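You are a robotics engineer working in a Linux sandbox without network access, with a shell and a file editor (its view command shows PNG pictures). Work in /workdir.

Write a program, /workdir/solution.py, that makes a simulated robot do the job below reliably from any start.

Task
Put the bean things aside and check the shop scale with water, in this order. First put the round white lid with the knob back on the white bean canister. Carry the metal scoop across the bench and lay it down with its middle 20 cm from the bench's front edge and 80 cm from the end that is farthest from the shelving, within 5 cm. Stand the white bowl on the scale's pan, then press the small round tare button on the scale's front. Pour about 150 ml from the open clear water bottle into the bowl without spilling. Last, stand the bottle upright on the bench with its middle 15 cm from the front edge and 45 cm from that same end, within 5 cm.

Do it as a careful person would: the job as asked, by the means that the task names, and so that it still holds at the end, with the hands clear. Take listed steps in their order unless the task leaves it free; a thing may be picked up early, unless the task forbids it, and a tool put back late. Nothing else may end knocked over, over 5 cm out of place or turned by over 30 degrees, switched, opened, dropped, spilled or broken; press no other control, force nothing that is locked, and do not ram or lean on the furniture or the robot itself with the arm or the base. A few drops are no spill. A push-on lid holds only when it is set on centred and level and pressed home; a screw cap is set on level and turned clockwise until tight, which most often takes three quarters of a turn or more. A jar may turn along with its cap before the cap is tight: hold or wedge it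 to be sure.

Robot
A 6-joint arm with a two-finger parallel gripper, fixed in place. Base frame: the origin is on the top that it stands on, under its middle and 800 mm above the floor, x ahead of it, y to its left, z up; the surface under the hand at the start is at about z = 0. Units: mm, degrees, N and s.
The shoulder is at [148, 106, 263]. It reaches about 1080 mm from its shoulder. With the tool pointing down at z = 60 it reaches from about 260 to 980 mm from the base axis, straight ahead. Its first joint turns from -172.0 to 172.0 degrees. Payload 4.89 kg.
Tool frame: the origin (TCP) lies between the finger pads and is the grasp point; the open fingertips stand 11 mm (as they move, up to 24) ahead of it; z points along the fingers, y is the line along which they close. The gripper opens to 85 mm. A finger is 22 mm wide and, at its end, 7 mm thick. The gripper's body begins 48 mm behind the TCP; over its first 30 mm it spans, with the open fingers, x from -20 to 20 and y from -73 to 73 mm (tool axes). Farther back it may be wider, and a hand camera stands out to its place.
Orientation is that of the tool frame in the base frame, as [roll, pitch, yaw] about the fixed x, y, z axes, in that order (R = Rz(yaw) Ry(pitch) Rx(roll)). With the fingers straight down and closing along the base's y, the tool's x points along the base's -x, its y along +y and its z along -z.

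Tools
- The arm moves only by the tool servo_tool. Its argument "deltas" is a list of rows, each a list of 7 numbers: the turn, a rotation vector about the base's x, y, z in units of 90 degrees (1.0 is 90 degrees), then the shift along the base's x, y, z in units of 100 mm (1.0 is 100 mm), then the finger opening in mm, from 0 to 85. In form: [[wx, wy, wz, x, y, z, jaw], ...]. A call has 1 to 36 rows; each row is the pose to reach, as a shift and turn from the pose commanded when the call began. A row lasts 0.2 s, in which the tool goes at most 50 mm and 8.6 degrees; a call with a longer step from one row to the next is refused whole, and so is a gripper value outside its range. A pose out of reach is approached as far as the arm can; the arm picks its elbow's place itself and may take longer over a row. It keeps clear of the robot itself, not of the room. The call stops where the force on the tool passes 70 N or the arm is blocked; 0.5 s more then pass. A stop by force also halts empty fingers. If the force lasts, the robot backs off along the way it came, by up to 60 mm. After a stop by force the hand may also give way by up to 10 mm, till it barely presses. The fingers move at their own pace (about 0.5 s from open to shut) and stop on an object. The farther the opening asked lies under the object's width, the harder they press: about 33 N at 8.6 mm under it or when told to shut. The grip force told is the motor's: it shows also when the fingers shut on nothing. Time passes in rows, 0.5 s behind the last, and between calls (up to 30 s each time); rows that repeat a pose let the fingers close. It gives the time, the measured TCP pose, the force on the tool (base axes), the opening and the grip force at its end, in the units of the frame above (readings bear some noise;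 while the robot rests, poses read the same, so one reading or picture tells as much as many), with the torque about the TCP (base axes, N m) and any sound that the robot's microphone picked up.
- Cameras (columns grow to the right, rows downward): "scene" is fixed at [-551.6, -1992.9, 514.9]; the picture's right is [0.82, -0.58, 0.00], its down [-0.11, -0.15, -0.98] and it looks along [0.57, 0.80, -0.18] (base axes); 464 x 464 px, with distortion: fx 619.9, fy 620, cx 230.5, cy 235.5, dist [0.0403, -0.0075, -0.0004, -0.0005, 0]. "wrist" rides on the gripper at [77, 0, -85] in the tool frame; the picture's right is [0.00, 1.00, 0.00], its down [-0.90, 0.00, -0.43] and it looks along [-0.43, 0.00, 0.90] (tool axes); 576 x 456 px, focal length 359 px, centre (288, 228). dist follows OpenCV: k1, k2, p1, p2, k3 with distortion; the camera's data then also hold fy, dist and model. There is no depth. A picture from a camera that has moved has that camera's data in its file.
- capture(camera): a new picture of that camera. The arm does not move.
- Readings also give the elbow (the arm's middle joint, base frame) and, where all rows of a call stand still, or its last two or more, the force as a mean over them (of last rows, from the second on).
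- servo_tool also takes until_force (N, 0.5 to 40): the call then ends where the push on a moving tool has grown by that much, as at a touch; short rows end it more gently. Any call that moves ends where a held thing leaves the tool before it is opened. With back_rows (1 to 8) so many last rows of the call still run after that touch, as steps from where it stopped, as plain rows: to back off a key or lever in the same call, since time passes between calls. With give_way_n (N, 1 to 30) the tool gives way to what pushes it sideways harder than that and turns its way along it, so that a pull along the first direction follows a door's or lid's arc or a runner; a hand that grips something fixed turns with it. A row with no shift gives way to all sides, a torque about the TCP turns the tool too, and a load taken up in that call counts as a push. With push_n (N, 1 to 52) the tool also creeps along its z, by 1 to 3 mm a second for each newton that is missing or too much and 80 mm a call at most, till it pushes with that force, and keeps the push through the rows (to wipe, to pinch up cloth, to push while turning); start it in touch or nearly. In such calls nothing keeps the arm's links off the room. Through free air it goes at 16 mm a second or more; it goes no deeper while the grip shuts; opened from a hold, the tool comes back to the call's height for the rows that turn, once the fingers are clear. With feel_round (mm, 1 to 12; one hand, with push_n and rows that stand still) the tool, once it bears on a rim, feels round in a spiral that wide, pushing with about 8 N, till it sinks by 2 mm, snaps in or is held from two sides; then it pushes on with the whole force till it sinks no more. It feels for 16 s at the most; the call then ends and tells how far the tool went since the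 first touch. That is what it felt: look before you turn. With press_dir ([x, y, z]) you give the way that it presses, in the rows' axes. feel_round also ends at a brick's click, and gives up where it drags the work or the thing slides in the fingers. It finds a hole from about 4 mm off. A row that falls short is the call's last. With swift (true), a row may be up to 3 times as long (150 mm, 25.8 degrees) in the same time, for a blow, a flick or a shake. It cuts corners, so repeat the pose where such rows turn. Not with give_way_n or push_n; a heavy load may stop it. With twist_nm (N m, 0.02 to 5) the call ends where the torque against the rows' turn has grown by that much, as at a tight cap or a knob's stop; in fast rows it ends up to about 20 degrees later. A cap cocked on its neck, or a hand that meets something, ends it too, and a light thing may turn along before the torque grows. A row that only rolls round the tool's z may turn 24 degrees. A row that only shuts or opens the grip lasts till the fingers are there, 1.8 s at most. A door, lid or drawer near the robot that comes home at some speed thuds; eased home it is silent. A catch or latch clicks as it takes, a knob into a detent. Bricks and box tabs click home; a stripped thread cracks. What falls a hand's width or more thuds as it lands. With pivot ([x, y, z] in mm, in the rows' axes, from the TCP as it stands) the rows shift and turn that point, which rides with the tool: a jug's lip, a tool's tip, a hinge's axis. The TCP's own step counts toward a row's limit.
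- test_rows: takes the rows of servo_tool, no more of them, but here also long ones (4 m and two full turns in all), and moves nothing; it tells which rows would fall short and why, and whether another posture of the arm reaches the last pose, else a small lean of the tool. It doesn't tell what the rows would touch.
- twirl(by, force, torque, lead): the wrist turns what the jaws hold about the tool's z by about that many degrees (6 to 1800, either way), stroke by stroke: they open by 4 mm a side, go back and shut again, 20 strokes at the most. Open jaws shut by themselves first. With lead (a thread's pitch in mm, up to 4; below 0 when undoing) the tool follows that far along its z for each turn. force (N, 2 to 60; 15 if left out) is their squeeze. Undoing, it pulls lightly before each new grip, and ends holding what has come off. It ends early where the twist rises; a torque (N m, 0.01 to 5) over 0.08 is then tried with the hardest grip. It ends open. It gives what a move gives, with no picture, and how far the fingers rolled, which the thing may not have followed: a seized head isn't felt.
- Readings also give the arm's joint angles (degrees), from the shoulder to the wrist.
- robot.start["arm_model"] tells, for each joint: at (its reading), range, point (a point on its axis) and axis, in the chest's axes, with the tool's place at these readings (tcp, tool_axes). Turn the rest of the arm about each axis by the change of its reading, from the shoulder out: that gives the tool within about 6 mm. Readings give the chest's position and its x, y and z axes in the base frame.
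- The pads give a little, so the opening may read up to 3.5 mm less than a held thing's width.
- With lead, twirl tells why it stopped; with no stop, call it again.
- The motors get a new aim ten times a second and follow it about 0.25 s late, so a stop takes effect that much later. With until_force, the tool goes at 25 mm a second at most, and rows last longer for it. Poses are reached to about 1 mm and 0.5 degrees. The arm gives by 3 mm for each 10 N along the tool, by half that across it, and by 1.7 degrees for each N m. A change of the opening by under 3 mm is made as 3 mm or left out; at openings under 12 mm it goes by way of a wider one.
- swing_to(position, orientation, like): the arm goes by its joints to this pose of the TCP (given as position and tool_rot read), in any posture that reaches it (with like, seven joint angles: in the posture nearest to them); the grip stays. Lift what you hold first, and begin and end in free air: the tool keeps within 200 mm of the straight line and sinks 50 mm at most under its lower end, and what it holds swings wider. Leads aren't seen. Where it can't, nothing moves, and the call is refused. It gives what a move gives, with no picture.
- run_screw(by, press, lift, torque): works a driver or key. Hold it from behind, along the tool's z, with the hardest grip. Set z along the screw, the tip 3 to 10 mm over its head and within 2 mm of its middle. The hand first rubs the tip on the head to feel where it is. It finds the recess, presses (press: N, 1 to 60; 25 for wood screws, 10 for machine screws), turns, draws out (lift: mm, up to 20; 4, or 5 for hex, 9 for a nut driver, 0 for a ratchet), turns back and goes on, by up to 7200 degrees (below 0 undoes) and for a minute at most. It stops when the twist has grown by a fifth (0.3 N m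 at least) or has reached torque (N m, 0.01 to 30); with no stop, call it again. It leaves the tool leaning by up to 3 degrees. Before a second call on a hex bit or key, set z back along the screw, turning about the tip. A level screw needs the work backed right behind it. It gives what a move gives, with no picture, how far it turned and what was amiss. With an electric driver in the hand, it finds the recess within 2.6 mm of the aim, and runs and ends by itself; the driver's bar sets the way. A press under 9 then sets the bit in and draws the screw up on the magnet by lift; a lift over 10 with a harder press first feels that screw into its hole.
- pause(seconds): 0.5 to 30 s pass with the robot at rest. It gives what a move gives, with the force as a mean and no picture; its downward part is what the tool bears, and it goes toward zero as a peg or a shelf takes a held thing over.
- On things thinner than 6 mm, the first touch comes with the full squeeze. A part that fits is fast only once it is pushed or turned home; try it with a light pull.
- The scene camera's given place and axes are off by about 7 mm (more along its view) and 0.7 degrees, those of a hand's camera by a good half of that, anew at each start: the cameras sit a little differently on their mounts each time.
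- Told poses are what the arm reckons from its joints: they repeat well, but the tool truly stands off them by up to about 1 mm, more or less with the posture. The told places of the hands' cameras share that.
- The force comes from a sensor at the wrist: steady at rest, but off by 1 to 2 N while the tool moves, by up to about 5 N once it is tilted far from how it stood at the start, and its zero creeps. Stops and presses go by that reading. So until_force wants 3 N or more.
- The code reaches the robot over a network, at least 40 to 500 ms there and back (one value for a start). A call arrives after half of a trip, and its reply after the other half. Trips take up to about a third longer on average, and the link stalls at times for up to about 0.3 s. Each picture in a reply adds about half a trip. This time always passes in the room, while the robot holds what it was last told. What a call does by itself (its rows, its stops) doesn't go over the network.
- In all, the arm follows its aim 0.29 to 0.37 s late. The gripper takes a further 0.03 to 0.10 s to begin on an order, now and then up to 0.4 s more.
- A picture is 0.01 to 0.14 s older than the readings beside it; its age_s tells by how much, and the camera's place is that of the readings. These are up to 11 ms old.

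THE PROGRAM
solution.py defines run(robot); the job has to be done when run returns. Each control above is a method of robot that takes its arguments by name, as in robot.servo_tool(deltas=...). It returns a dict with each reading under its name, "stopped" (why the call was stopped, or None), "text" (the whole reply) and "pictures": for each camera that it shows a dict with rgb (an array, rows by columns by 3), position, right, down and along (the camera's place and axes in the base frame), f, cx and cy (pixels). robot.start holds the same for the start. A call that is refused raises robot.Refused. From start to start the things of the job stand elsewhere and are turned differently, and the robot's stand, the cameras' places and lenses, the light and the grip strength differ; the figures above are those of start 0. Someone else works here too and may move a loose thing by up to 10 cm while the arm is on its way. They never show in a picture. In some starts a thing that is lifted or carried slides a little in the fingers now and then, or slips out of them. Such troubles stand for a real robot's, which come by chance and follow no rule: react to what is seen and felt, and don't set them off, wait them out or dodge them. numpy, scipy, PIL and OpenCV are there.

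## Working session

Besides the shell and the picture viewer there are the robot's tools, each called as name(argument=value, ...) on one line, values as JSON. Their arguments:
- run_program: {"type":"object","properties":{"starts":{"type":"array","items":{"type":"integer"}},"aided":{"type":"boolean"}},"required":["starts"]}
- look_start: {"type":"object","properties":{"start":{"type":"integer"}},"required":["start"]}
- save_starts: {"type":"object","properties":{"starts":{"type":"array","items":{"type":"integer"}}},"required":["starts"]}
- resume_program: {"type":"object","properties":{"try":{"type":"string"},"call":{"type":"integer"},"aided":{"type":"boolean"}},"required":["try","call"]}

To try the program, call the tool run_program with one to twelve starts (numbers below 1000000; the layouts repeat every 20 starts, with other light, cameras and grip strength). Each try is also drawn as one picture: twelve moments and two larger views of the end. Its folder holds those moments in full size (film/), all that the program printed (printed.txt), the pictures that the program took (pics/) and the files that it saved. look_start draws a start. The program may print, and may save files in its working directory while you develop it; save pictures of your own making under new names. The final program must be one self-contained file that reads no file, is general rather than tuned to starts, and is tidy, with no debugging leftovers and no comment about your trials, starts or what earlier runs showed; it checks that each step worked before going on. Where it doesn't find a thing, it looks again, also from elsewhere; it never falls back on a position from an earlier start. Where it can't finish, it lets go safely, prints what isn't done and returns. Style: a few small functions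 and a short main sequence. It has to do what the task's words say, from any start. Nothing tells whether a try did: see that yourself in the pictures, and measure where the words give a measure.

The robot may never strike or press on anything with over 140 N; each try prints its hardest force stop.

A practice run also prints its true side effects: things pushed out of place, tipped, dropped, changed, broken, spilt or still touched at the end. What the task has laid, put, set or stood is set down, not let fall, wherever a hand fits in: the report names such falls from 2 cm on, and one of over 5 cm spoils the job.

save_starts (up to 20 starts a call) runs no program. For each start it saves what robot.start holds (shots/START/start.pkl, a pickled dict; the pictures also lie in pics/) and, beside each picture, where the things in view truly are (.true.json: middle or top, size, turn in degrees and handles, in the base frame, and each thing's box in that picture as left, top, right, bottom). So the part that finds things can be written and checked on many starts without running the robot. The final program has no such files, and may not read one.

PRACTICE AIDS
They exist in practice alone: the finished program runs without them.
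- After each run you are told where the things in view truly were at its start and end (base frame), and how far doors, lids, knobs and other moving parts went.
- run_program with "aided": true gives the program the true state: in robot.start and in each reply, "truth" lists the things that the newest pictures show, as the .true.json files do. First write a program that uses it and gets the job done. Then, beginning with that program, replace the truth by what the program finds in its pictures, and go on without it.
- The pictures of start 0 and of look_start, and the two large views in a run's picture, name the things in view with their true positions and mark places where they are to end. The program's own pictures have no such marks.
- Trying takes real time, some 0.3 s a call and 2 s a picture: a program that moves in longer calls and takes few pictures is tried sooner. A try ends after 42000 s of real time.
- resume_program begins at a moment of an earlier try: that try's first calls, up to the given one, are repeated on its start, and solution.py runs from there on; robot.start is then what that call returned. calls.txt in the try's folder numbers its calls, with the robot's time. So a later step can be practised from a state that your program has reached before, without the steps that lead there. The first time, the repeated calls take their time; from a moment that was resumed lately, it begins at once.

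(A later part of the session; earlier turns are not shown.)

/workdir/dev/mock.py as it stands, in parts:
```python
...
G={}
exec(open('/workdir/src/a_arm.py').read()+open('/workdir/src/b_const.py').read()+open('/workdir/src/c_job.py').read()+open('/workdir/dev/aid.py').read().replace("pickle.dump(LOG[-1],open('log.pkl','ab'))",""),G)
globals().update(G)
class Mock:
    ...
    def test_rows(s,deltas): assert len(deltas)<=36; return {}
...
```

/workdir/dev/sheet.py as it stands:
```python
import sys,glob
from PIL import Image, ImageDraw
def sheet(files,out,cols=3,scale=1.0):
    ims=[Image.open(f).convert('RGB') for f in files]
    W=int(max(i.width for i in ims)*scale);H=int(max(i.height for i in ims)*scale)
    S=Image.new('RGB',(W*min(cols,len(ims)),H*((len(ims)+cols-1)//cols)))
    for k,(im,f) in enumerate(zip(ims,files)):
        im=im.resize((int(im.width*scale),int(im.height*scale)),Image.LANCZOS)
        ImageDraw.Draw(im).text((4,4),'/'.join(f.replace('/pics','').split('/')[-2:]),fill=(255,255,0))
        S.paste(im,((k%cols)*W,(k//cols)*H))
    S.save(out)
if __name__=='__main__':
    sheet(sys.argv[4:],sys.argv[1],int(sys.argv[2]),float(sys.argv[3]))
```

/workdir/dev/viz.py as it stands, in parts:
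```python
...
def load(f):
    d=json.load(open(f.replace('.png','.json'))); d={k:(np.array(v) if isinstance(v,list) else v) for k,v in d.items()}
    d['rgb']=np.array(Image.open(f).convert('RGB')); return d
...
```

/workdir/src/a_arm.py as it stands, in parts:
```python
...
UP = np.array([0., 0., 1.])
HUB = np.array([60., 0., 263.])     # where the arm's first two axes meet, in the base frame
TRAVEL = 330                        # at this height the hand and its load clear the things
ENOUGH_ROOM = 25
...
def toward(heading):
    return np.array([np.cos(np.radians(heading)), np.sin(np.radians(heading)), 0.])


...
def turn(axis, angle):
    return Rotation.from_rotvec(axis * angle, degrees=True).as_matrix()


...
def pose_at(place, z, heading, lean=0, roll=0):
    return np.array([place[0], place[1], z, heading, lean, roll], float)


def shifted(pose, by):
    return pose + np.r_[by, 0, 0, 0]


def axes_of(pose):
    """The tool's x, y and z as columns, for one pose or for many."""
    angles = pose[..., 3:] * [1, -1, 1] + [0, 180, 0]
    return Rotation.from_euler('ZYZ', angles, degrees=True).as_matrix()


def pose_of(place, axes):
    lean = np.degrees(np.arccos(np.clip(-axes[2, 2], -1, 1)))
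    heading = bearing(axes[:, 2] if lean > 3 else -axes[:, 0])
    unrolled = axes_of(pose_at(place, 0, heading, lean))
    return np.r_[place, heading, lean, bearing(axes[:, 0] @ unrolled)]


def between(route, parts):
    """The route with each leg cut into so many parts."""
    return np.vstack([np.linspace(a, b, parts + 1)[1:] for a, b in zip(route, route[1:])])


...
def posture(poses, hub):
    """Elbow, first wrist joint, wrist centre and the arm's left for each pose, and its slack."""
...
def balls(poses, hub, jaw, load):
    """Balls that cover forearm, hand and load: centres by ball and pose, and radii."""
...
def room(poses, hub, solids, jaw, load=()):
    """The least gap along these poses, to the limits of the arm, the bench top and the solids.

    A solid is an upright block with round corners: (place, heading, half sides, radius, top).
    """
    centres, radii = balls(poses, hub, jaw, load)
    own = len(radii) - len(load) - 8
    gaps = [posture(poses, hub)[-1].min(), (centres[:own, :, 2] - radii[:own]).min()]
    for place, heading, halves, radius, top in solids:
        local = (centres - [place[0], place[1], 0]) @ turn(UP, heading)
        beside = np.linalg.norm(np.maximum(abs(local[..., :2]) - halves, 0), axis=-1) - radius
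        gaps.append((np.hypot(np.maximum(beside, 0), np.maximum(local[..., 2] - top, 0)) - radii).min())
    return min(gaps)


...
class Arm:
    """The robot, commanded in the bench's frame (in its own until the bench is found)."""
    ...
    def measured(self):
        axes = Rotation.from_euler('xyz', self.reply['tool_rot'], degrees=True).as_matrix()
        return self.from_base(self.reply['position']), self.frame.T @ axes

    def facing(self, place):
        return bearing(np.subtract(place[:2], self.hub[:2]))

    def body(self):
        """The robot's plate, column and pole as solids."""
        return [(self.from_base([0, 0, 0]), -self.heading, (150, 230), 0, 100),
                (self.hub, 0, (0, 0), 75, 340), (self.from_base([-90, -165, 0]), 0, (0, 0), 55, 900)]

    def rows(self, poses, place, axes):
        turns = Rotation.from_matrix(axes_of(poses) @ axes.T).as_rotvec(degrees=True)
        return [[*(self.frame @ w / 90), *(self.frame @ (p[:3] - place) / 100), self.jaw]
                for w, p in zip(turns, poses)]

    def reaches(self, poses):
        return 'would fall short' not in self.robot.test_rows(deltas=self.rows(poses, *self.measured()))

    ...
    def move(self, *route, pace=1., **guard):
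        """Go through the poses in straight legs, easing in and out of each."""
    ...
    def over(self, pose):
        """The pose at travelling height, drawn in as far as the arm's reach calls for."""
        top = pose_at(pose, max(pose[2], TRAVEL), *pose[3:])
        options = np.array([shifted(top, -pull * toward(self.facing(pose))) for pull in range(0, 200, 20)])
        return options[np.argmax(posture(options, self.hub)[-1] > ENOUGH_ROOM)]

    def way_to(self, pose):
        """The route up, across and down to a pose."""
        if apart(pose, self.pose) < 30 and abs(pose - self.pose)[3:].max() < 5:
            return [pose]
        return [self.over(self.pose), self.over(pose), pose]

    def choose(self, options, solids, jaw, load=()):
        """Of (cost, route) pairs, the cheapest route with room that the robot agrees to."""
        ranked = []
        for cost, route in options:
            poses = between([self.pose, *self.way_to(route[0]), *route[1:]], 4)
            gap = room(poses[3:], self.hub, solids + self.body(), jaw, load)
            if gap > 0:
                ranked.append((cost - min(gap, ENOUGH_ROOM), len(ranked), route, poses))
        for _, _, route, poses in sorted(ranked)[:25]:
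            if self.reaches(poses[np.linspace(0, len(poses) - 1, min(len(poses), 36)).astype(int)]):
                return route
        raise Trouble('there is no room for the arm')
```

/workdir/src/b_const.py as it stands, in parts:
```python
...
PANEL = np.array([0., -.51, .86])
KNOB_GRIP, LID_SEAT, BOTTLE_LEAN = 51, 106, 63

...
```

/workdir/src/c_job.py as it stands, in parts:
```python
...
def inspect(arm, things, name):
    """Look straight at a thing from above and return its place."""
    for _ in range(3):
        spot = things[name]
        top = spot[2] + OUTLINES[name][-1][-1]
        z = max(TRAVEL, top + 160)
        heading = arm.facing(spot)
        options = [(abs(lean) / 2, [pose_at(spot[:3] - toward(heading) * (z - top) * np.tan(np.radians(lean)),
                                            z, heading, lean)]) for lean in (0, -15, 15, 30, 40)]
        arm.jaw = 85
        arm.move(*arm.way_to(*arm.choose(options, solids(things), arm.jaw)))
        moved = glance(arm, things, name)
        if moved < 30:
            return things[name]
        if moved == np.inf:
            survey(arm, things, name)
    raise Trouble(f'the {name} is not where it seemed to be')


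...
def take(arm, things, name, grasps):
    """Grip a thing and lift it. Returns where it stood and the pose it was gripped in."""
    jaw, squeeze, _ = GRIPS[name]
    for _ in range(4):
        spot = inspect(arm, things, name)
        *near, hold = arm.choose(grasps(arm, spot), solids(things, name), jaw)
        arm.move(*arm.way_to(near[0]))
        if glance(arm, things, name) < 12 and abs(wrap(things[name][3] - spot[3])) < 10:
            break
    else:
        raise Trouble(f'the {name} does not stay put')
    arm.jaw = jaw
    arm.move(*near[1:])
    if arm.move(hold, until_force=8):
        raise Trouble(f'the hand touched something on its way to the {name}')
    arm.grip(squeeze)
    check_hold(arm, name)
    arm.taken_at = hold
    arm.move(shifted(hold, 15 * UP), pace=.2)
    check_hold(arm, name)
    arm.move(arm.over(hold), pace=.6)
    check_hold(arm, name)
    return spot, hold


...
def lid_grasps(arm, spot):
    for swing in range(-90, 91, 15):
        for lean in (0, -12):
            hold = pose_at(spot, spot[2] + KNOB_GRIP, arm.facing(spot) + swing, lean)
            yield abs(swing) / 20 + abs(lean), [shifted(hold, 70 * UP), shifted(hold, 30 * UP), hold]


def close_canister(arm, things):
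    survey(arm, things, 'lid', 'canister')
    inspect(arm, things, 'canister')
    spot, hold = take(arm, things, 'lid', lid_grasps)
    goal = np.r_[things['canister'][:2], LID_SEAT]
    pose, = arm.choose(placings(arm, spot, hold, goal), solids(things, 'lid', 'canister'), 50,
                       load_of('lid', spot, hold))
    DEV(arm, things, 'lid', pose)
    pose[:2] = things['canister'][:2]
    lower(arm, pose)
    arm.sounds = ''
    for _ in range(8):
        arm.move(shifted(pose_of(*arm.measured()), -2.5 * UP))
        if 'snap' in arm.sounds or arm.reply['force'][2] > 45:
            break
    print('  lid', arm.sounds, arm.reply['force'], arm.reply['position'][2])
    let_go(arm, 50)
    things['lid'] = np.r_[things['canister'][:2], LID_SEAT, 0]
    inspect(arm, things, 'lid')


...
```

```bash
cd /workdir; cat > dev/why.py <<'EOF'
import sys; sys.path.insert(0,'/workdir/dev')
from mock import *
def gaps(poses,hub,solids,jaw,load=()):
    centres,radii=balls(poses,hub,jaw,load); out=[(posture(poses,hub)[-1].min(),'slack',int(posture(poses,hub)[-1].argmin()))]
    for place,heading,halves,radius,top in solids:
        local=(centres-[place[0],place[1],0])@turn(UP,heading); beside=np.linalg.norm(np.maximum(abs(local[...,:2])-halves,0),axis=-1)-radius
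        g=np.hypot(np.maximum(beside,0),np.maximum(local[...,2]-top,0))-radii; b,p=np.unravel_index(g.argmin(),g.shape); out.append((g.min(),f'r{radius}h{int(top)} ball{b}',int(p)))
    o=min(out); return f'{o[0]:.0f} {o[1]}@{o[2]}'
old=Arm.choose
def choose(self,options,solids,jaw,load=()):
    options=list(options); f=sys._getframe(1); who=f.f_code.co_name+':'+str(f.f_locals.get('name'))
    if who==sys.argv[1]:
        for cost,route in options[:int(sys.argv[2])]:
            poses=between([self.pose,*self.way_to(route[0]),*route[1:]],4)
            sys.stdout.write(f'{np.round(route[-1][3:]).astype(int)} {gaps(poses[3:],self.hub,solids+self.body(),jaw,load)}; ')
        sys.stdout.write('\n'); raise SystemExit
    return old(self,options,solids,jaw,load)
Arm.choose=choose; G['print']=lambda *a:0
G['run'](Mock(int(sys.argv[3])))
EOF
python3 dev/why.py take:lid 99 10;python3 dev/why.py inspect:lid 99 10; python3 dev/why.py close_canister:None 99 13; python3 dev/why.py take:bottle 99 1;  python3 dev/why.py take:bottle 99 16
```

```text
[-47   0   0] -44 r55h900 ball0@4; [-47 -12   0] -44 r55h900 ball0@4; [-32   0   0] -44 r55h900 ball0@4; [-32 -12   0] -44 r55h900 ball0@4; [-17   0   0] -44 r55h900 ball0@4; [-17 -12   0] -44 r55h900 ball0@4; [-2  0  0] -44 r55h900 ball0@4; [ -2 -12   0] -39 r55h900 ball0@4; [13  0  0] -44 r55h900 ball0@4; [ 13 -12   0] -28 r55h900 ball0@4; [28  0  0] -44 r55h900 ball0@4; [ 28 -12   0] -20 r55h900 ball0@4; [43  0  0] -44 r55h900 ball0@4; [ 43 -12   0] -14 r55h900 ball0@4; [58  0  0] -44 r55h900 ball0@4; [ 58 -12   0] -10 r55h900 ball0@4; [73  0  0] -44 r55h900 ball0@4; [ 73 -12   0] -10 r64h120 ball25@15; [88  0  0] -44 r55h900 ball0@4; [ 88 -12   0] -8 r55h900 ball0@4; [103   0   0] -44 r55h900 ball0@4; [103 -12   0] -8 r55h900 ball0@4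; [118   0   0] -44 r55h900 ball0@4; [118 -12   0] -9 r55h900 ball0@4; [133   0   0] -44 r55h900 ball0@4; [133 -12   0] -10 r55h900 ball0@4; 
[43  0  0] -44 r55h900 ball0@4; [ 43 -15   0] 69 r0h2000 ball16@4; [43 15  0] -44 r55h900 ball0@2; [43 30  0] -157 slack@4; [43 40  0] -120 slack@3; 
[-123  -12    0] 38 slack@4; [-108  -12    0] 54 slack@4; [-93 -12   0] 68 slack@4; [-78 -12   0] 68 slack@4; [-63 -12   0] 68 slack@4; [-48 -12   0] 69 slack@4; [-33 -12   0] 69 slack@4; [-18 -12   0] 70 slack@4; [ -3 -12   0] 70 slack@0; [ 12 -12   0] 70 slack@0; [ 27 -12   0] 70 slack@0; [ 42 -12   0] 69 slack@4; [ 57 -12   0] 69 slack@4; [ 72 -12   0] 68 slack@4; [ 87 -12   0] 68 slack@4; [102 -12   0] 68 slack@4; [117 -12   0] 64 slack@4; [132 -12   0] 49 slack@4; [147 -12   0] 33 slack@4; [162 -12   0] 16 slack@4; [177 -12   0] -1 slack@4; 
[-164   63    0] 26 slack@4; [-164   55    0] 27 slack@4; [-149   63    0] 25 r22h78 ball21@12; [-149   55    0] 22 r22h78 ball21@12; [-134   63    0] 6 r22h78 ball21@12; [-134   55    0] -0 r22h78 ball21@12; [-119   63    0] 17 slack@16; [-119   55    0] 19 r22h78 ball21@12; [-104   63    0] 16 slack@4; [-104   55    0] 28 slack@4; [-89  63   0] -27 r66h130 ball13@16; [-89  55   0] 9 r11h150 ball13@12; [-74  63   0] -44 r66h130 ball13@14; [-74  55   0] -5 r66h130 ball13@14; [-59  63   0] -6 r66h130 ball13@12; [-59  55   0] 8 r66h130 ball13@12; [-44  63   0] -17 r0h100 ball11@12; [-44  55   0] 15 r0h100 ball12@12; [-29  63   0] -23 r0h100 ball9@12; [-29  55   0] 13 r0h100 ball10@12; [-14  63   0] -22 r55h900 ball10@4; [-14  55   0] -13 r55h900 ball10@4; [ 1 63  0] -34 r55h900 ball3@10; [ 1 55  0] -26 r55h900 ball0@11; [16 63  0] -44 r55h900 ball7@7; [16 55  0] -33 r55h900 ball6@8; [31 63  0] -44 r55h900 ball5@6; [31 55  0] -31 r55h900 ball3@10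; [46 63  0] -28 r55h900 ball1@10; [46 55  0] -23 r55h900 ball2@9; [61 63  0] -16 r55h900 ball0@9; [61 55  0] -12 r55h900 ball1@8; [76 63  0] -4 r55h900 ball2@3; [76 55  0] 1 r55h900 ball3@3; [91 63  0] 3 r55h900 ball1@3; [91 55  0] 8 r55h900 ball2@3; [106  63   0] 6 slack@4; [106  55   0] 7 slack@4; 
[-155   63    0] -28 r22h78 ball21@12; [-155   55    0] -21 r22h78 ball21@12; [-140   63    0] -0 r22h78 ball21@12; [-140   55    0] 1 r22h78 ball21@13; [-125   63    0] 27 slack@16; [-125   55    0] 35 slack@16; [-110   63    0] 9 r66h130 ball19@12; [-110   55    0] 10 r66h130 ball21@12; [-95  63   0] -14 r66h130 ball21@11; [-95  55   0] -21 r66h130 ball21@12; [-80  63   0] -15 r66h130 ball21@11; [-80  55   0] -21 r66h130 ball21@12; [-65  63   0] 8 r66h130 ball19@12; [-65  55   0] 9 r66h130 ball21@12; [-50  63   0] -22 r0h100 ball10@12; [-50  55   0] 14 r0h100 ball10@12; [-35  63   0] -25 r0h100 ball11@16; [-35  55   0] 11 r0h100 ball9@15; [-20  63   0] -23 r0h100 ball9@16; [-20  55   0] 14 r0h100 ball9@16; [-5 63  0] -15 r55h900 ball10@4; [-5 55  0] -8 r55h900 ball10@4; [10 63  0] -37 r55h900 ball10@4; [10 55  0] -28 r55h900 ball10@4; [25 63  0] -44 r55h900 ball9@5; [25 55  0] -18 r55h900 ball7@9; [40 63  0] -42 r55h900 ball7@4; [40 55  0] -14 r55h900 ball4@10; [55 63  0] -9 r55h900 ball3@8; [55 55  0] -4 r55h900 ball1@11; [70 63  0] 6 r55h900 ball1@8; [70 55  0] 9 r55h900 ball1@9; [85 63  0] 15 r55h900 ball3@3; [85 55  0] 20 r55h900 ball3@3; [100  63   0] 15 slack@4; [100  55   0] 16 slack@4; [115  63   0] 5 slack@4; [115  55   0] 5 slack@4; 
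```

```bash
cd /workdir; python3 dev/sheet.py dev/s.png 4 1 shots/{27,47,10,13}/pics/000_scene.png
```

```text
(no output)
```

View /workdir/dev/s.png

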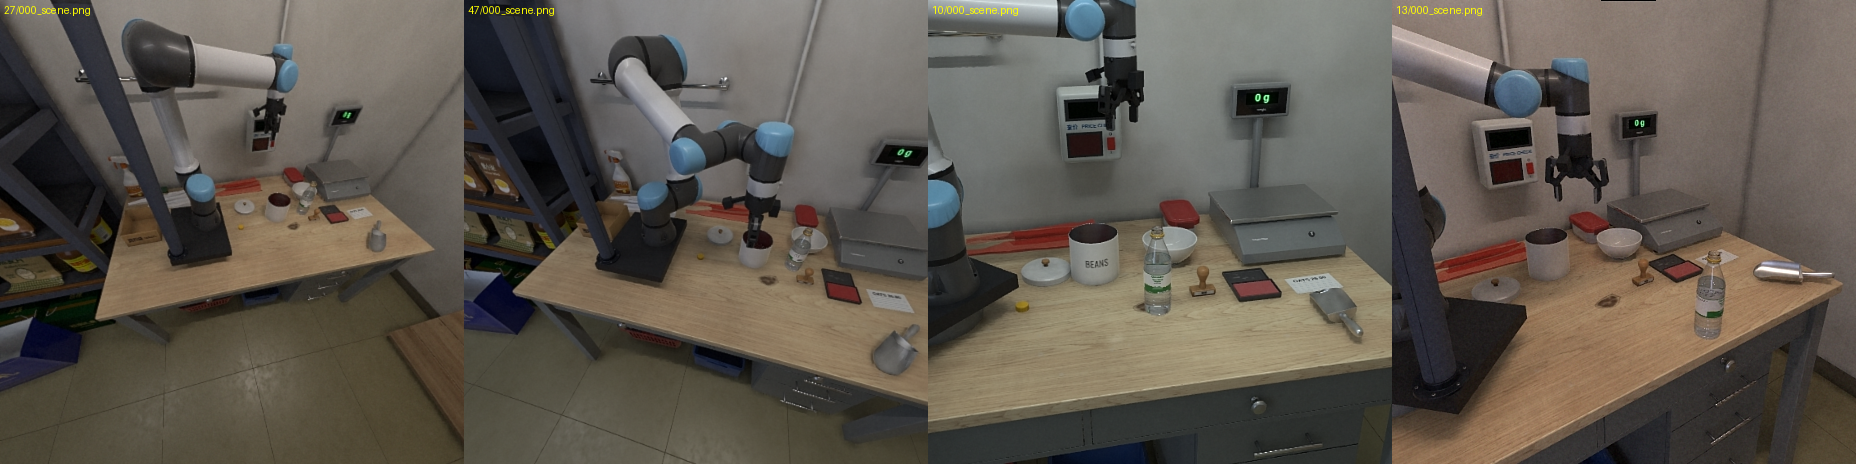

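```bash
cd /workdir
cat > dev/probe.py <<'EOF'

def run(robot):
    import pickle
    arm=Arm(robot); arm.move(pose_at((450,0),450,0)); rng=np.random.default_rng(1); out=[]
    while len(out)<450:
        az=rng.uniform(-85,95); p=HUB+rng.uniform(200,650)*toward(az); kind=rng.integers(3)
        pose=pose_at(p,rng.choice([50,100,160,330,330,540]),az+rng.uniform(-130,130),[0,rng.uniform(-20,36),rng.uniform(55,63)][kind])
        if posture(pose[None],HUB)[-1][0]<-25: continue
        g=room(pose[None],HUB,arm.body(),85)
        if not -45<g<45: continue
        first=pose_at(HUB+600*toward(az),450,pose[3],pose[4])
        poses=between([arm.pose,first,pose],4)
        r=robot.test_rows(deltas=arm.rows(poses,*arm.measured())); out.append((poses,{k:v for k,v in r.items() if k not in('pictures','truth')}))
    pickle.dump(out,open('probe.pkl','wb'))
EOF
cat src/a_arm.py dev/probe.py > solution.py
```

```text
(no output)
```

run_program(starts=[0], aided=true)

```text
start 0: the program ran to its end; ended at 51 s after 451 calls; force stops 0; side effects: none; picture: runs/014_start0/film.png
truly, at the start (base frame, mm): bean canister middle [410.0, -274.0, 60.0], turned -51.0 degrees; flour scoop middle [389.0, -814.0, 21.0], turned 100.0 degrees; packing bench top top [267.0, -256.0, 0.0], turned -45.0 degrees; cereal bowl middle [533.0, -399.0, 34.0], turned 41.0 degrees; shop scale pan top [859.0, -526.0, 105.0], turned -45.0 degrees; shop scale tare button middle [786.0, -685.0, 64.0], slid to -0.0 (shut 0.0, open 2.0); water bottle middle [270.0, -608.0, 107.0], turned 47.0 degrees; price checker switch middle [595.0, -144.0, 284.0], turned to -7.0 degrees (shut -7.0, open 7.0); lid middle [728.0, -290.0, 59.0], turned 45.0 degrees; lid middle [299.0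, -143.0, 22.0], turned -45.0 degrees; plastic bag middle [432.0, 7.0, 12.0], its own corners [[510.0, -166.0, 20.0], [614.0, -46.0, 24.0], [315.0, 189.0, 11.0], [232.0, 103.0, 18.0]], 68% lying open
truly, at the end (base frame, mm): bean canister middle [410.0, -274.0, 60.0], turned -51.0 degrees; flour scoop middle [389.0, -814.0, 21.0], turned 100.0 degrees; packing bench top top [267.0, -256.0, 0.0], turned -45.0 degrees; cereal bowl middle [533.0, -399.0, 34.0], turned 41.0 degrees; shop scale pan top [859.0, -526.0, 105.0], turned -45.0 degrees; shop scale tare button middle [786.0, -685.0, 64.0], slid to -0.0 (shut 0.0, open 2.0); water bottle middle [270.0, -608.0, 107.0], turned 47.0 degrees; price checker switch middle [595.0, -144.0, 284.0], turned to -7.0 degrees (shut -7.0, open 7.0); plastic bag middle [432.0, 7.0, 12.0], its own corners [[510.0, -166.0, 20.0], [614.0, -46.0, 24.0], [315.0, 189.0, 11.0], [232.0, 103.0, 18.0]], 68% lying open
truly, parts that move: shop scale tare button slides from 0 (shut) to 2 (open) mm: -0 at the start, -0 to -0 on the way, -0 at the end; price checker switch turns from -7 (shut) to 7 (open) degrees: -7 at the start, -7 to -7 on the way, -7 at the end
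```

```bash
cd /workdir; cat > dev/t_probe.py <<'EOF'
exec(open('/workdir/src/a_arm.py').read())
import pickle,re,collections
D=pickle.load(open('runs/014_start0/probe.pkl','rb'))
C=collections.Counter(); 
for p,r in D: C[re.sub(r'[-\d.]+','N',str(r.get('would fall short')))[:160]]+=1
for k,v in C.most_common(7): print(v,k)
print([r for p,r in D if 'would fall short' in r][0]['text'][:600])
EOF
python3 dev/t_probe.py
```

```text
292 None
46 row N (row N: the arm would meet the robot's body; short by N mm and N degrees; no clear posture reaches the last pose from here; it does with the tool turned b
23 row N, N, N, N, N (row N: joint N at its end (N is at the shoulder); short by N mm and N degrees; another posture of the arm reaches the last pose)
17 row N, N, N, N, N, N, N (row N: the arm would meet the robot's body; short by N mm and N degrees; another posture of the arm reaches the last pose)
10 row N, N (row N: the arm would meet the robot's body; short by N mm and N degrees; no clear posture reaches the last pose from here; it does with the tool turne
10 row N, N, N, N, N, N, N (row N: the arm would meet the robot's body; short by N mm and N degrees; no clear posture reaches the last pose from here; it does with
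8 row N (row N: the arm would meet the robot's body; short by N mm and N degrees; another posture of the arm reaches the last pose)
would fall short: row 4, 5, 6, 7, 8 (row 4: joint 6 at its end (1 is at the shoulder); short by 26.0 mm and 50.0 degrees; another posture of the arm reaches the last pose)
```

```bash
cd /workdir; cat > dev/t_probe.py <<'EOF'
exec(open('/workdir/src/a_arm.py').read())
import pickle,re,collections
D=pickle.load(open('runs/014_start0/probe.pkl','rb'))
P=[];Y=[]
for p,r in D:
    t=r.get('would fall short')
    if not t: P+=list(p); Y+=[0]*8; continue
    k=int(re.search(r'\(row (\d+)',t)[1])-1
    P+=list(p[:k]); Y+=[0]*k
    if 'body' in t: P.append(p[k]); Y.append(1)
    elif 'joint 6' not in t and 'joint 7' not in t: print(t[:90],np.round(p[k]),posture(p[k:k+1],HUB)[-1].round())
P=np.array(P);Y=np.array(Y)
c,rad=balls(P,HUB,85,())
def gap(place,halves,radius,top):
    b=np.linalg.norm(np.maximum(abs(c[...,:2]-place)-halves,0),axis=-1)-radius
    return np.hypot(np.maximum(b,0),np.maximum(c[...,2]-top,0))-rad
gs={'plate':gap((0,0),(150,230),0,100),'column':gap((60,0),(0,0),75,340),'pole':gap((-90,-165),(0,0),30,2000)}
import matplotlib
m=np.array([g.min(0) for g in gs.values()]); 
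for i,(n,g) in enumerate(gs.items()):
    oth=np.delete(m,i,0).min(0)>45; b=g.argmin(0)
    for name,sel in (('elbow',b<2),('fore',(b>=2)&(b<10)),('w1',(b>=10)&(b<14)),('w2',(b>=14)&(b<21)),('hand',b>=21)):
        s=oth&sel&(m[i]<70)
        if s.any(): print(n,name,'ok',np.sort(m[i][s&(Y==0)]).round().astype(int)[:7],'bad',np.sort(m[i][s&(Y==1)])[::-1].round().astype(int)[:7])
for p,x in zip(P[(Y==1)&(m.min(0)>35)],m.T[(Y==1)&(m.min(0)>35)]): print(np.round(p),x.round())
EOF
sed -i '/import matplotlib/d' dev/t_probe.py; python3 dev/t_probe.py | cut -c1-200 | head -60
```

```text
plate fore ok [43] bad []
plate w1 ok [-1  8 38 40 51 55] bad [-25 -44]
plate hand ok [-11 -11   6   7  17  18  20] bad [-11]
column fore ok [ 9 14 15 16 18 18 19] bad [20 18 18 15  9  2 -4]
column hand ok [68 69] bad [67 66 64 63 44 40]
pole elbow ok [-1  0  1  3  4  7  9] bad [65 23 16 13 10  9  9]
pole fore ok [12 15 19 19 22 23 25] bad [19  9  8  1  1 -2 -7]
pole w1 ok [ 6  6  8 10 11 15 17] bad [  7   1 -14 -17]
[ 225. -118.  330.   22.   57.    0.] [184.  40.  55.]
[198. 290. 360. -23.  58.   0.] [237. 180.  65.]
[ 264. -133.  330.    6.   55.    0.] [189.  64.  83.]
[ 365. -517.  450. -139.   63.    0.] [456. 285. 159.]
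[649. 112. 450. -54.  62.   0.] [460. 267. 229.]
[660.   1. 450. -72.  60.   0.] [498. 279. 225.]
[ 381. -507.  450. -132.   61.    0.] [457. 280. 157.]
[619. 217. 450. -51.  63.   0.] [463. 277. 244.]
[ 438. -466.  450. -129.   62.    0.] [464. 284. 173.]
[ 461. -376.  378. -117.   58.    0.] [392. 252. 170.]
[639. 156. 450. -59.  60.   0.] [495. 281. 240.]
[347. 408. 450.   5.  47.   0.] [371. 236.  81.]
[604. 254. 450. -54.  62.   0.] [486. 284. 256.]
[134. 196. 330. 117.  56.   0.] [190.  44. 135.]
[242. 163. 330.  80.  62.   0.] [187.  63. 123.]
[447. 408. 378. -32.  59.   0.] [375. 264. 246.]
[640. 153. 450. -57.  60.   0.] [486. 279. 236.]
[622. 211. 450. -52.  59.   0.] [482. 280. 237.]
[251. 100. 330. 106.  55.   0.] [221.  66. 147.]
[309. 111. 330.  61.  61.   0.] [199.  85. 114.]
[280. -80. 330.  31.  58.   0.] [185.  67.  72.]
```

```bash
cd /workdir; python3 - <<'EOF'
import re
a=open('src/a_arm.py').read()
a=a.replace("(0, 0), 55, 900)]","(0, 0), 33, 2000)]")
a=a.replace('''        """The pose at travelling height, drawn in as far as the arm's reach calls for."""
        top = pose_at(pose, max(pose[2], TRAVEL), *pose[3:])
        options = np.array([shifted(top, -pull * toward(self.facing(pose))) for pull in range(0, 200, 20)])
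        return options[np.argmax(posture(options, self.hub)[-1] > ENOUGH_ROOM)]
''','''        """The pose at travelling height, moved in or out as far as the arm calls for."""
        if pose[2] >= TRAVEL:
            return pose
        top = pose_at(pose, TRAVEL, *pose[3:])
        outs = np.arange(-200, 101, 20)
        options = np.array([shifted(top, out * toward(self.facing(pose))) for out in outs])
        gaps = np.minimum(room(options, self.hub, self.body(), 85), ENOUGH_ROOM)
        return options[np.argmax(gaps - abs(outs) / 10)]
''')
a=a.replace('''    """The least gap along these poses, to''','''    """The least gap at each pose, to''')
a=a.replace("gaps = [posture(poses, hub)[-1].min(), (centres[:own, :, 2] - radii[:own]).min()]","gaps = [posture(poses, hub)[-1], *(centres[:own, :, 2] - radii[:own])]")
a=a.replace("gaps.append((np.hypot(np.maximum(beside, 0), np.maximum(local[..., 2] - top, 0)) - radii).min())\n    return min(gaps)","gaps.extend(np.hypot(np.maximum(beside, 0), np.maximum(local[..., 2] - top, 0)) - radii)\n    return np.min(gaps, axis=0)")
a=a.replace("gap = room(poses[3:], self.hub, solids + self.body(), jaw, load)","gap = room(poses[3:], self.hub, solids + self.body(), jaw, load).min()")
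open('src/a_arm.py','w').write(a)
c=open('src/c_job.py').read()
c=c.replace("    arm.move(arm.over(hold), pace=.6)\n","    arm.move(near[0], arm.over(near[0]), pace=.6)\n")
c=c.replace("""        for lean in (0, -12):
            hold = pose_at(spot, spot[2] + KNOB_GRIP, arm.facing(spot) + swing, lean)
""","""        for lean in (0, -12):
            hold = pose_at(spot, spot[2] + KNOB_HEIGHT, arm.facing(spot) + swing, lean)
            hold[:3] -= 12 * axes_of(hold)[:, 2]
""")
c=c.replace("for lean in (0, -15, 15, 30, 40)]","for lean in (0, -12, -24, 15, 30, 40)]")
c=c.replace("    pose[:2] = things['canister'][:2]\n","    pose[:2] += things['canister'][:2] - goal[:2]\n")
open('src/c_job.py','w').write(c)
b=open('src/b_const.py').read()
b=b.replace("KNOB_GRIP, LID_SEAT, BOTTLE_LEAN = 51,","KNOB_HEIGHT, LID_SEAT, BOTTLE_LEAN = 39,")
open('src/b_const.py','w').write(b)
EOF
python3 dev/mock.py $(seq 0 19) | sed 's/  */ /g' | cut -c1-330
```

```text
0 lid 21 [-857 508 51 14 0 0] 33 | 21 [7 0 0] | scoop 18 [-356 122 32 -34 0 0] 67 | 18 [-36 0 0] | bowl 5 [-523 419 72 80 18 90] 106 | 5 [71 18 90] | bottle 57 [-554 161 98 -26 63 0] 172 | 57 [-23 63 0] T 300 91 36 1.2
1 lid 21 [-857 508 51 14 0 0] 36 | 21 [6 0 0] | scoop 18 [-151 141 32 -32 36 -55] 73 | 18 [-91 36 -55] | bowl 5 [-557 430 72 81 18 90] 115 | 5 [71 18 90] | bottle 57 [-624 172 98 -149 63 0] 187 | 57 [-23 63 0] T 321 93 36 1.2
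2 lid 21 [-857 508 51 23 0 0] 34 | 21 [10 0 0] | scoop 18 [-415 139 32 -48 0 0] 70 | 18 [-75 0 0] | bowl 5 [-444 455 72 102 18 90] 108 | 5 [74 18 90] | bottle 57 [-578 124 98 -41 63 0] 174 | 57 [-20 63 0] T 302 91 36 1.2
3 lid 21 [-857 508 51 32 0 0] 32 | 21 [18 0 0] | scoop 18 [-385 153 32 18 0 0] 66 | 18 [-26 0 0] | bowl 5 [-479 456 72 75 18 90] 103 | 5 [77 18 90] | bottle 57 [-632 39 98 43 63 0] 174 | 57 [-17 63 0] T 304 91 36 1.3
4 lid 21 [-857 508 51 32 0 0] 32 | 21 [16 0 0] | scoop 18 [-352 182 32 1 0 0] 65 | 18 [-26 0 0] | bowl 5 [-473 440 72 120 18 90] 105 | 5 [77 18 90] | bottle 57 [-575 144 98 -51 63 0] 172 | 57 [-17 63 0] T 300 91 36 1.2
5 lid 21 [-857 508 51 14 0 0] 35 | 21 [4 0 0] | scoop 18 [-253 84 32 -22 12 9] 69 | 18 [-72 12 9] | bowl 5 [-510 563 72 -38 18 -90] 111 | 5 [ -4 18 -90] | bottle 57 [-636 341 98 64 63 0] 181 | 57 [-23 63 0] T 308 91 36 1.2
6 lid 21 [-857 508 51 14 0 0] 35 | 21 [8 0 0] | scoop 18 [-160 100 32 -34 36 33] 73 | 18 [-79 36 33] | bowl 5 [-469 454 72 82 18 90] 118 | 5 [71 18 90] | bottle 57 [-620 132 98 -62 63 0] 185 | 57 [-23 63 0] T 314 92 36 1.2
7 lid 21 [-857 508 51 32 0 0] 32 | 21 [8 0 0] | scoop 18 [-204 163 32 33 12 -17] 69 | 18 [-42 12 -17] | bowl 5 [-525 565 72 -30 18 -90] 109 | 5 [ 2 18 -90] | bottle 57 [-521 403 98 -100 63 0] 180 | 57 [-17 63 0] T 311 92 36 1.2
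8 lid 21 [-857 508 51 32 0 0] 32 | 21 [16 0 0] | scoop 18 [-305 80 32 -64 0 0] 67 | 18 [-26 0 0] | bowl 5 [-470 446 72 120 18 90] 106 | 5 [77 18 90] | bottle 57 [-808 363 98 -58 63 0] 175 | 57 [-17 63 0] T 305 92 36 1.2
9 lid 21 [-858 509 51 14 0 0] 35 | 21 [16 0 0] | scoop 18 [-153 114 32 -34 36 14] 71 | 18 [-67 36 14] | bowl 5 [-548 435 72 66 18 90] 115 | 5 [71 18 90] | bottle 57 [-485 58 98 -31 63 0] 182 | 57 [-23 63 0] T 310 91 36 1.2
10 lid 21 [-857 508 51 28 0 0] 36 | 21 [27 0 0] | scoop 18 [-207 110 32 -91 0 0] 72 | 18 [-21 0 0] | bowl 5 [-533 445 72 81 18 90] 112 | 5 [80 18 90] | bottle 57 [-606 272 98 72 63 0] 181 | 57 [-14 63 0] T 308 91 36 1.2
11 lid 21 [-857 508 51 32 0 0] 32 | 21 [17 0 0] | scoop 18 [-340 135 32 13 0 0] 67 | 18 [-26 0 0] | bowl 5 [-459 454 72 90 18 90] 105 | 5 [77 18 90] | bottle 57 [-599 100 98 -71 63 0] 174 | 57 [-17 63 0] T 303 92 36 1.2
12 lid 21 [-857 508 51 24 0 0] 35 | 21 [18 0 0] | scoop 18 [-443 85 32 13 0 0] 70 | 18 [-75 0 0] | bowl 5 [-483 457 72 72 18 90] 111 | 5 [74 18 90] | bottle 57 [-586 316 98 68 63 0] 179 | 57 [-20 63 0] T 306 91 36 1.3
13 lid 21 [-856 509 51 37 -12 0] 35 | 21 [ 27 -12 0] | While putting the lid on the canister: there is no room for the arm. | While putting the lid on the canister: the lid is not in the fingers. | While putting the lid on the canister: the lid is not in the fingers. | Not done: putting the lid on the canister; carrying the scoo
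14 lid 21 [-858 507 51 8 0 0] 35 | 21 [13 0 0] | scoop 18 [-369 182 32 36 0 0] 70 | 18 [-15 0 0] | bowl 5 [-494 428 72 129 18 90] 108 | 5 [74 18 90] | bottle 57 [-581 251 98 61 63 0] 177 | 57 [-19 63 0] T 304 91 36 1.3
15 lid 21 [-857 508 51 8 0 0] 35 | 21 [13 0 0] | scoop 18 [-250 34 32 8 12 5] 70 | 18 [-70 12 5] | bowl 5 [-560 421 72 85 18 90] 111 | 5 [74 18 90] | bottle 57 [-594 39 98 -49 63 0] 179 | 57 [-20 63 0] T 308 92 36 1.2
16 lid 21 [-858 509 51 14 0 0] 35 | 21 [7 0 0] | scoop 18 [-340 77 32 -22 0 0] 69 | 18 [-36 0 0] | bowl 5 [-470 455 72 82 18 90] 107 | 5 [71 18 90] | bottle 57 [-633 267 98 -125 63 0] 177 | 57 [-23 63 0] T 309 92 36 1.2
17 lid 21 [-858 507 51 23 0 0] 33 | 21 [20 0 0] | scoop 18 [-276 73 32 25 12 -16] 70 | 18 [-91 12 -16] | bowl 5 [-501 465 72 57 18 90] 114 | 5 [74 18 90] | bottle 57 [-576 233 98 60 63 0] 182 | 57 [-19 63 0] T 310 91 36 1.2
18 lid 21 [-858 507 51 23 0 0] 33 | 21 [8 0 0] | scoop 18 [-274 89 32 -24 0 0] 67 | 18 [-75 0 0] | bowl 5 [-531 425 72 85 18 90] 107 | 5 [74 18 90] | bottle 57 [-581 125 98 -41 63 0] 174 | 57 [-19 63 0] T 302 91 36 1.3
19 lid 21 [-858 507 51 23 0 0] 34 | 21 [14 0 0] | scoop 18 [-382 83 32 -52 0 0] 68 | 18 [-15 0 0] | bowl 5 [-516 432 72 86 18 90] 106 | 5 [74 18 90] | bottle 57 [-569 103 98 -57 63 0] 173 | 57 [-19 63 0] T 301 91 36 1.2
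```

```bash
cd /workdir; python3 - <<'EOF'
s=open('dev/why.py').read()
s=s.replace("    if who==sys.argv[1]:\n","    if sys.argv[1]=='fail':\n        try: return old(self,options,solids,jaw,load)\n        except Trouble: sys.stdout.write(who+str(np.round(self.pose)))\n    if sys.argv[1] in (who,'fail'):\n")
open('dev/why.py','w').write(s)
EOF
python3 dev/why.py fail 9 13
```

```text
inspect:lid[-679.  544.  330. -153.   12.  180.][27  0  0] -180 slack@0; [ 27 -12   0] -180 slack@0; [ 27 -24   0] -180 slack@0; [27 15  0] -180 slack@0; [27 30  0] -180 slack@0; [27 40  0] -180 slack@0; 
```

```bash
cd /workdir; python3 - <<'EOF'
c=open('src/c_job.py').read()
c=c.replace("arm.move(shifted(pose_of(*arm.measured()), -2.5 * UP))","arm.move(np.r_[arm.measured()[0] - 2.5 * UP, arm.pose[3:]])")
open('src/c_job.py','w').write(c)
EOF
python3 dev/mock.py 13 | sed 's/  */ /g' | cut -c1-330
cat > build.sh <<'EOF'
#!/bin/bash
cd /workdir
if [ "$1" = aid ]; then cat src/a_arm.py src/b_const.py src/c_job.py dev/aid.py > solution.py; fi
EOF
chmod +x build.sh; ./build.sh aid
```

```text
13 lid 21 [-856 509 51 37 -12 0] 35 | 21 [ 27 -12 0] | While carrying the scoop across: there is no room for the arm. | While carrying the scoop across: there is no room for the arm. | While carrying the scoop across: there is no room for the arm. | Not done: carrying the scoop across; standing the bowl on the scale; taring the 
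```

run_program(starts=[101,108,110], aided=true)

```text
start 101: the program ran to its end; ended at 71 s after 39 calls; force stops 0; side effects: none; picture: runs/015_start101/film.png
truly, at the start (base frame, mm): bean canister middle [371.0, -251.0, 60.0], turned -45.0 degrees; flour scoop middle [499.0, -880.0, 21.0], turned -29.0 degrees; packing bench top top [267.0, -256.0, 0.0], turned -45.0 degrees; cereal bowl middle [516.0, -366.0, 34.0], turned 13.0 degrees; shop scale pan top [859.0, -527.0, 105.0], turned -45.0 degrees; shop scale tare button middle [786.0, -685.0, 64.0], slid to -0.0 (shut 0.0, open 2.0); water bottle middle [220.0, -544.0, 107.0], turned -149.0 degrees; price checker switch middle [595.0, -145.0, 284.0], turned to -7.0 degrees (shut -7.0, open 7.0); lid middle [728.0, -290.0, 59.0], turned 45.0 degrees; food box middle [728.0, -290.0, 30.0], turned 45.0 degrees; rubber stamp middle [438.0, -537.0, 39.0], turned -45.0 degrees; lid middle [299.0, -143.0, 22.0], turned -45.0 degrees; ink pad middle [537.0, -622.0, 8.0], turned -45.0 degrees
truly, at the end (base frame, mm): bean canister middle [371.0, -251.0, 60.0], turned -45.0 degrees; flour scoop middle [499.0, -880.0, 21.0], turned -29.0 degrees; packing bench top top [267.0, -256.0, 0.0], turned -45.0 degrees; cereal bowl middle [516.0, -366.0, 34.0], turned 13.0 degrees; shop scale pan top [859.0, -527.0, 105.0], turned -45.0 degrees; shop scale tare button middle [786.0, -685.0, 64.0], slid to -0.0 (shut 0.0, open 2.0); water bottle middle [220.0, -544.0, 107.0], turned -149.0 degrees
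truly, parts that move: shop scale tare button slides from 0 (shut) to 2 (open) mm: -0 at the start, -0 to -0 on the way, -0 at the end; price checker switch turns from -7 (shut) to 7 (open) degrees: -7 at the start, -7 to -7 on the way, -7 at the end
While putting the lid on the canister: stopped in row 10: the arm was blocked; the commanded pose is now the measured one.
While putting the lid on the canister: the lid cannot be seen.
While putting the lid on the canister: the lid cannot be seen.
Not done: putting the lid on the canister; carrying the scoop across; standing the bowl on the scale; taring the scale; pouring the water and standing the bottle down

start 108: the program ran to its end; ended at 96 s after 50 calls; force stops 0; side effects: none; picture: runs/015_start108/film.png
truly, at the start (base frame, mm): bean canister middle [490.0, 127.0, 60.0], turned 105.0 degrees; flour scoop middle [845.0, -228.0, 21.0], turned -65.0 degrees; packing bench top top [370.0, 57.0, 0.0], turned 0.0 degrees; cereal bowl middle [663.0, 162.0, 34.0], turned 4.0 degrees; shop scale pan top [980.0, 285.0, 105.0], turned 0.0 degrees; shop scale tare button middle [1040.0, 121.0, 64.0], slid to -0.0 (shut 0.0, open 2.0); water bottle middle [365.0, 10.0, 107.0], turned 180.0 degrees
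truly, at the end (base frame, mm): bean canister middle [490.0, 127.0, 60.0], turned 105.0 degrees; flour scoop middle [845.0, -228.0, 21.0], turned -65.0 degrees; packing bench top top [370.0, 57.0, 0.0], turned 0.0 degrees; cereal bowl middle [663.0, 162.0, 34.0], turned 4.0 degrees; shop scale pan top [980.0, 285.0, 105.0], turned 0.0 degrees; shop scale tare button middle [1040.0, 121.0, 64.0], slid to -0.0 (shut 0.0, open 2.0); water bottle middle [365.0, 10.0, 107.0], turned 180.0 degrees
truly, parts that move: shop scale tare button slides from 0 (shut) to 2 (open) mm: -0 at the start, -0 to -0 on the way, -0 at the end; price checker switch turns from -7 (shut) to 7 (open) degrees: -7 at the start, -7 to -7 on the way, -7 at the end
While putting the lid on the canister: the lid cannot be seen.
While putting the lid on the canister: the lid cannot be seen.
While putting the lid on the canister: the lid cannot be seen.
Not done: putting the lid on the canister; carrying the scoop across; standing the bowl on the scale; taring the scale; pouring the water and standing the bottle down

start 110: the program crashed; ended at 4 s after 3 calls; force stops 0; side effects: none; picture: runs/015_start110/film.png
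truly, at the start (base frame, mm): bean canister middle [180.0, 371.0, 60.0], turned 45.0 degrees; flour scoop middle [783.0, 510.0, 21.0], turned -47.0 degrees; packing bench top top [186.0, 267.0, 0.0], turned 45.0 degrees; cereal bowl middle [303.0, 544.0, 34.0], turned -147.0 degrees; shop scale pan top [456.0, 859.0, 105.0], turned 45.0 degrees; shop scale tare button middle [614.0, 786.0, 64.0], slid to -0.0 (shut 0.0, open 2.0); water bottle middle [415.0, 315.0, 107.0], turned 33.0 degrees; price checker switch middle [74.0, 595.0, 284.0], turned to -7.0 degrees (shut -7.0, open 7.0); plastic bag middle [-78.0, 432.0, 12.0], its own corners [[96.0, 510.0, 20.0], [-25.0, 614.0, 24.0], [-260.0, 316.0, 11.0], [-173.0, 232.0, 18.0]], 68% lying open; lid middle [73.0, 299.0, 22.0], turned 45.0 degrees; lid middle [219.0, 728.0, 59.0], turned 135.0 degrees; food box middle [219.0, 728.0, 30.0], turned 135.0 degrees
truly, at the end (base frame, mm): bean canister middle [180.0, 371.0, 60.0], turned 45.0 degrees; flour scoop middle [783.0, 510.0, 21.0], turned -47.0 degrees; packing bench top top [186.0, 267.0, 0.0], turned 45.0 degrees; cereal bowl middle [303.0, 544.0, 34.0], turned -147.0 degrees; shop scale pan top [456.0, 859.0, 105.0], turned 45.0 degrees; shop scale tare button middle [614.0, 786.0, 64.0], slid to -0.0 (shut 0.0, open 2.0); water bottle middle [415.0, 315.0, 107.0], turned 33.0 degrees; price checker switch middle [74.0, 595.0, 284.0], turned to -7.0 degrees (shut -7.0, open 7.0); lid middle [73.0, 299.0, 22.0], turned 45.0 degrees; plastic bag middle [-78.0, 432.0, 12.0], its own corners [[96.0, 510.0, 20.0], [-25.0, 614.0, 24.0], [-260.0, 316.0, 11.0], [-173.0, 232.0, 18.0]], 68% lying open; lid middle [141.0, 141.0, 7.0], turned 45.0 degrees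; lid middle [219.0, 728.0, 59.0], turned 135.0 degrees
truly, parts that move: shop scale tare button slides from 0 (shut) to 2 (open) mm: -0 at the start, -0 to -0 on the way, -0 at the end; price checker switch turns from -7 (shut) to 7 (open) degrees: -7 at the start, -7 to -7 on the way, -7 at the end
While finding the bench: a pose was out of reach.
Traceback (most recent call last):
  File "solution.py", line 586, in run
    step(arm, things)
    ~~~~^^^^^^^^^^^^^
  File "solution.py", line 560, in find_bench
    arm.move(pose_at(lookout, max(arm.pose[2], TRAVEL), 0), lookout)
    ~~~~~~~~^^^^^^^^^^^^^^^^^^^^^^^^^^^^^^^^^^^^^^^^^^^^^^^^^^^^^^^^
  File "solution.py", line 189, in move
    return self.follow(poses, **guard) if poses else False
           ~~~~~~~~~~~^^^^^^^^^^^^^^^^
  File "solution.py", line 176, in follow
    raise Trouble(self.reply['stopped'] or 'a pose was out of reach')
<run_path>.Trouble: a pose was out of reach

During handling of the above exception, another exception occurred:

Traceback (most recent call last):
  File "solution.py", line 590, in run
    recover(arm)
    ~~~~~~~^^^^^
  File "solution.py", line 573, in recover
    let_go(arm, min(85, max(arm.reply['opening'] + 30, arm.jaw)))
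    ~~~~~~^^^^^^^^^^^^^^^^^^^^^^^^^^^^^^^^^^^^^^^^^^^^^^^^^^^^^^^
  File "solution.py", line 363, in let_go
    arm.move(away, shifted(away, 45 * UP), arm.over(away), pace=.7)
    ~~~~~~~~^^^^^^^^^^^^^^^^^^^^^^^^^^^^^^^^^^^^^^^^^^^^^^^^^^^^^^^
  File "solution.py", line 189, in move
    return self.follow(poses, **guard) if poses else False
           ~~~~~~~~~~~^^^^^^^^^^^^^^^^
  File "solution.py", line 176, in follow
    raise Trouble(self.reply['stopped'] or 'a pose was out of reach')
<run_path>.Trouble: a pose was out of reach
```

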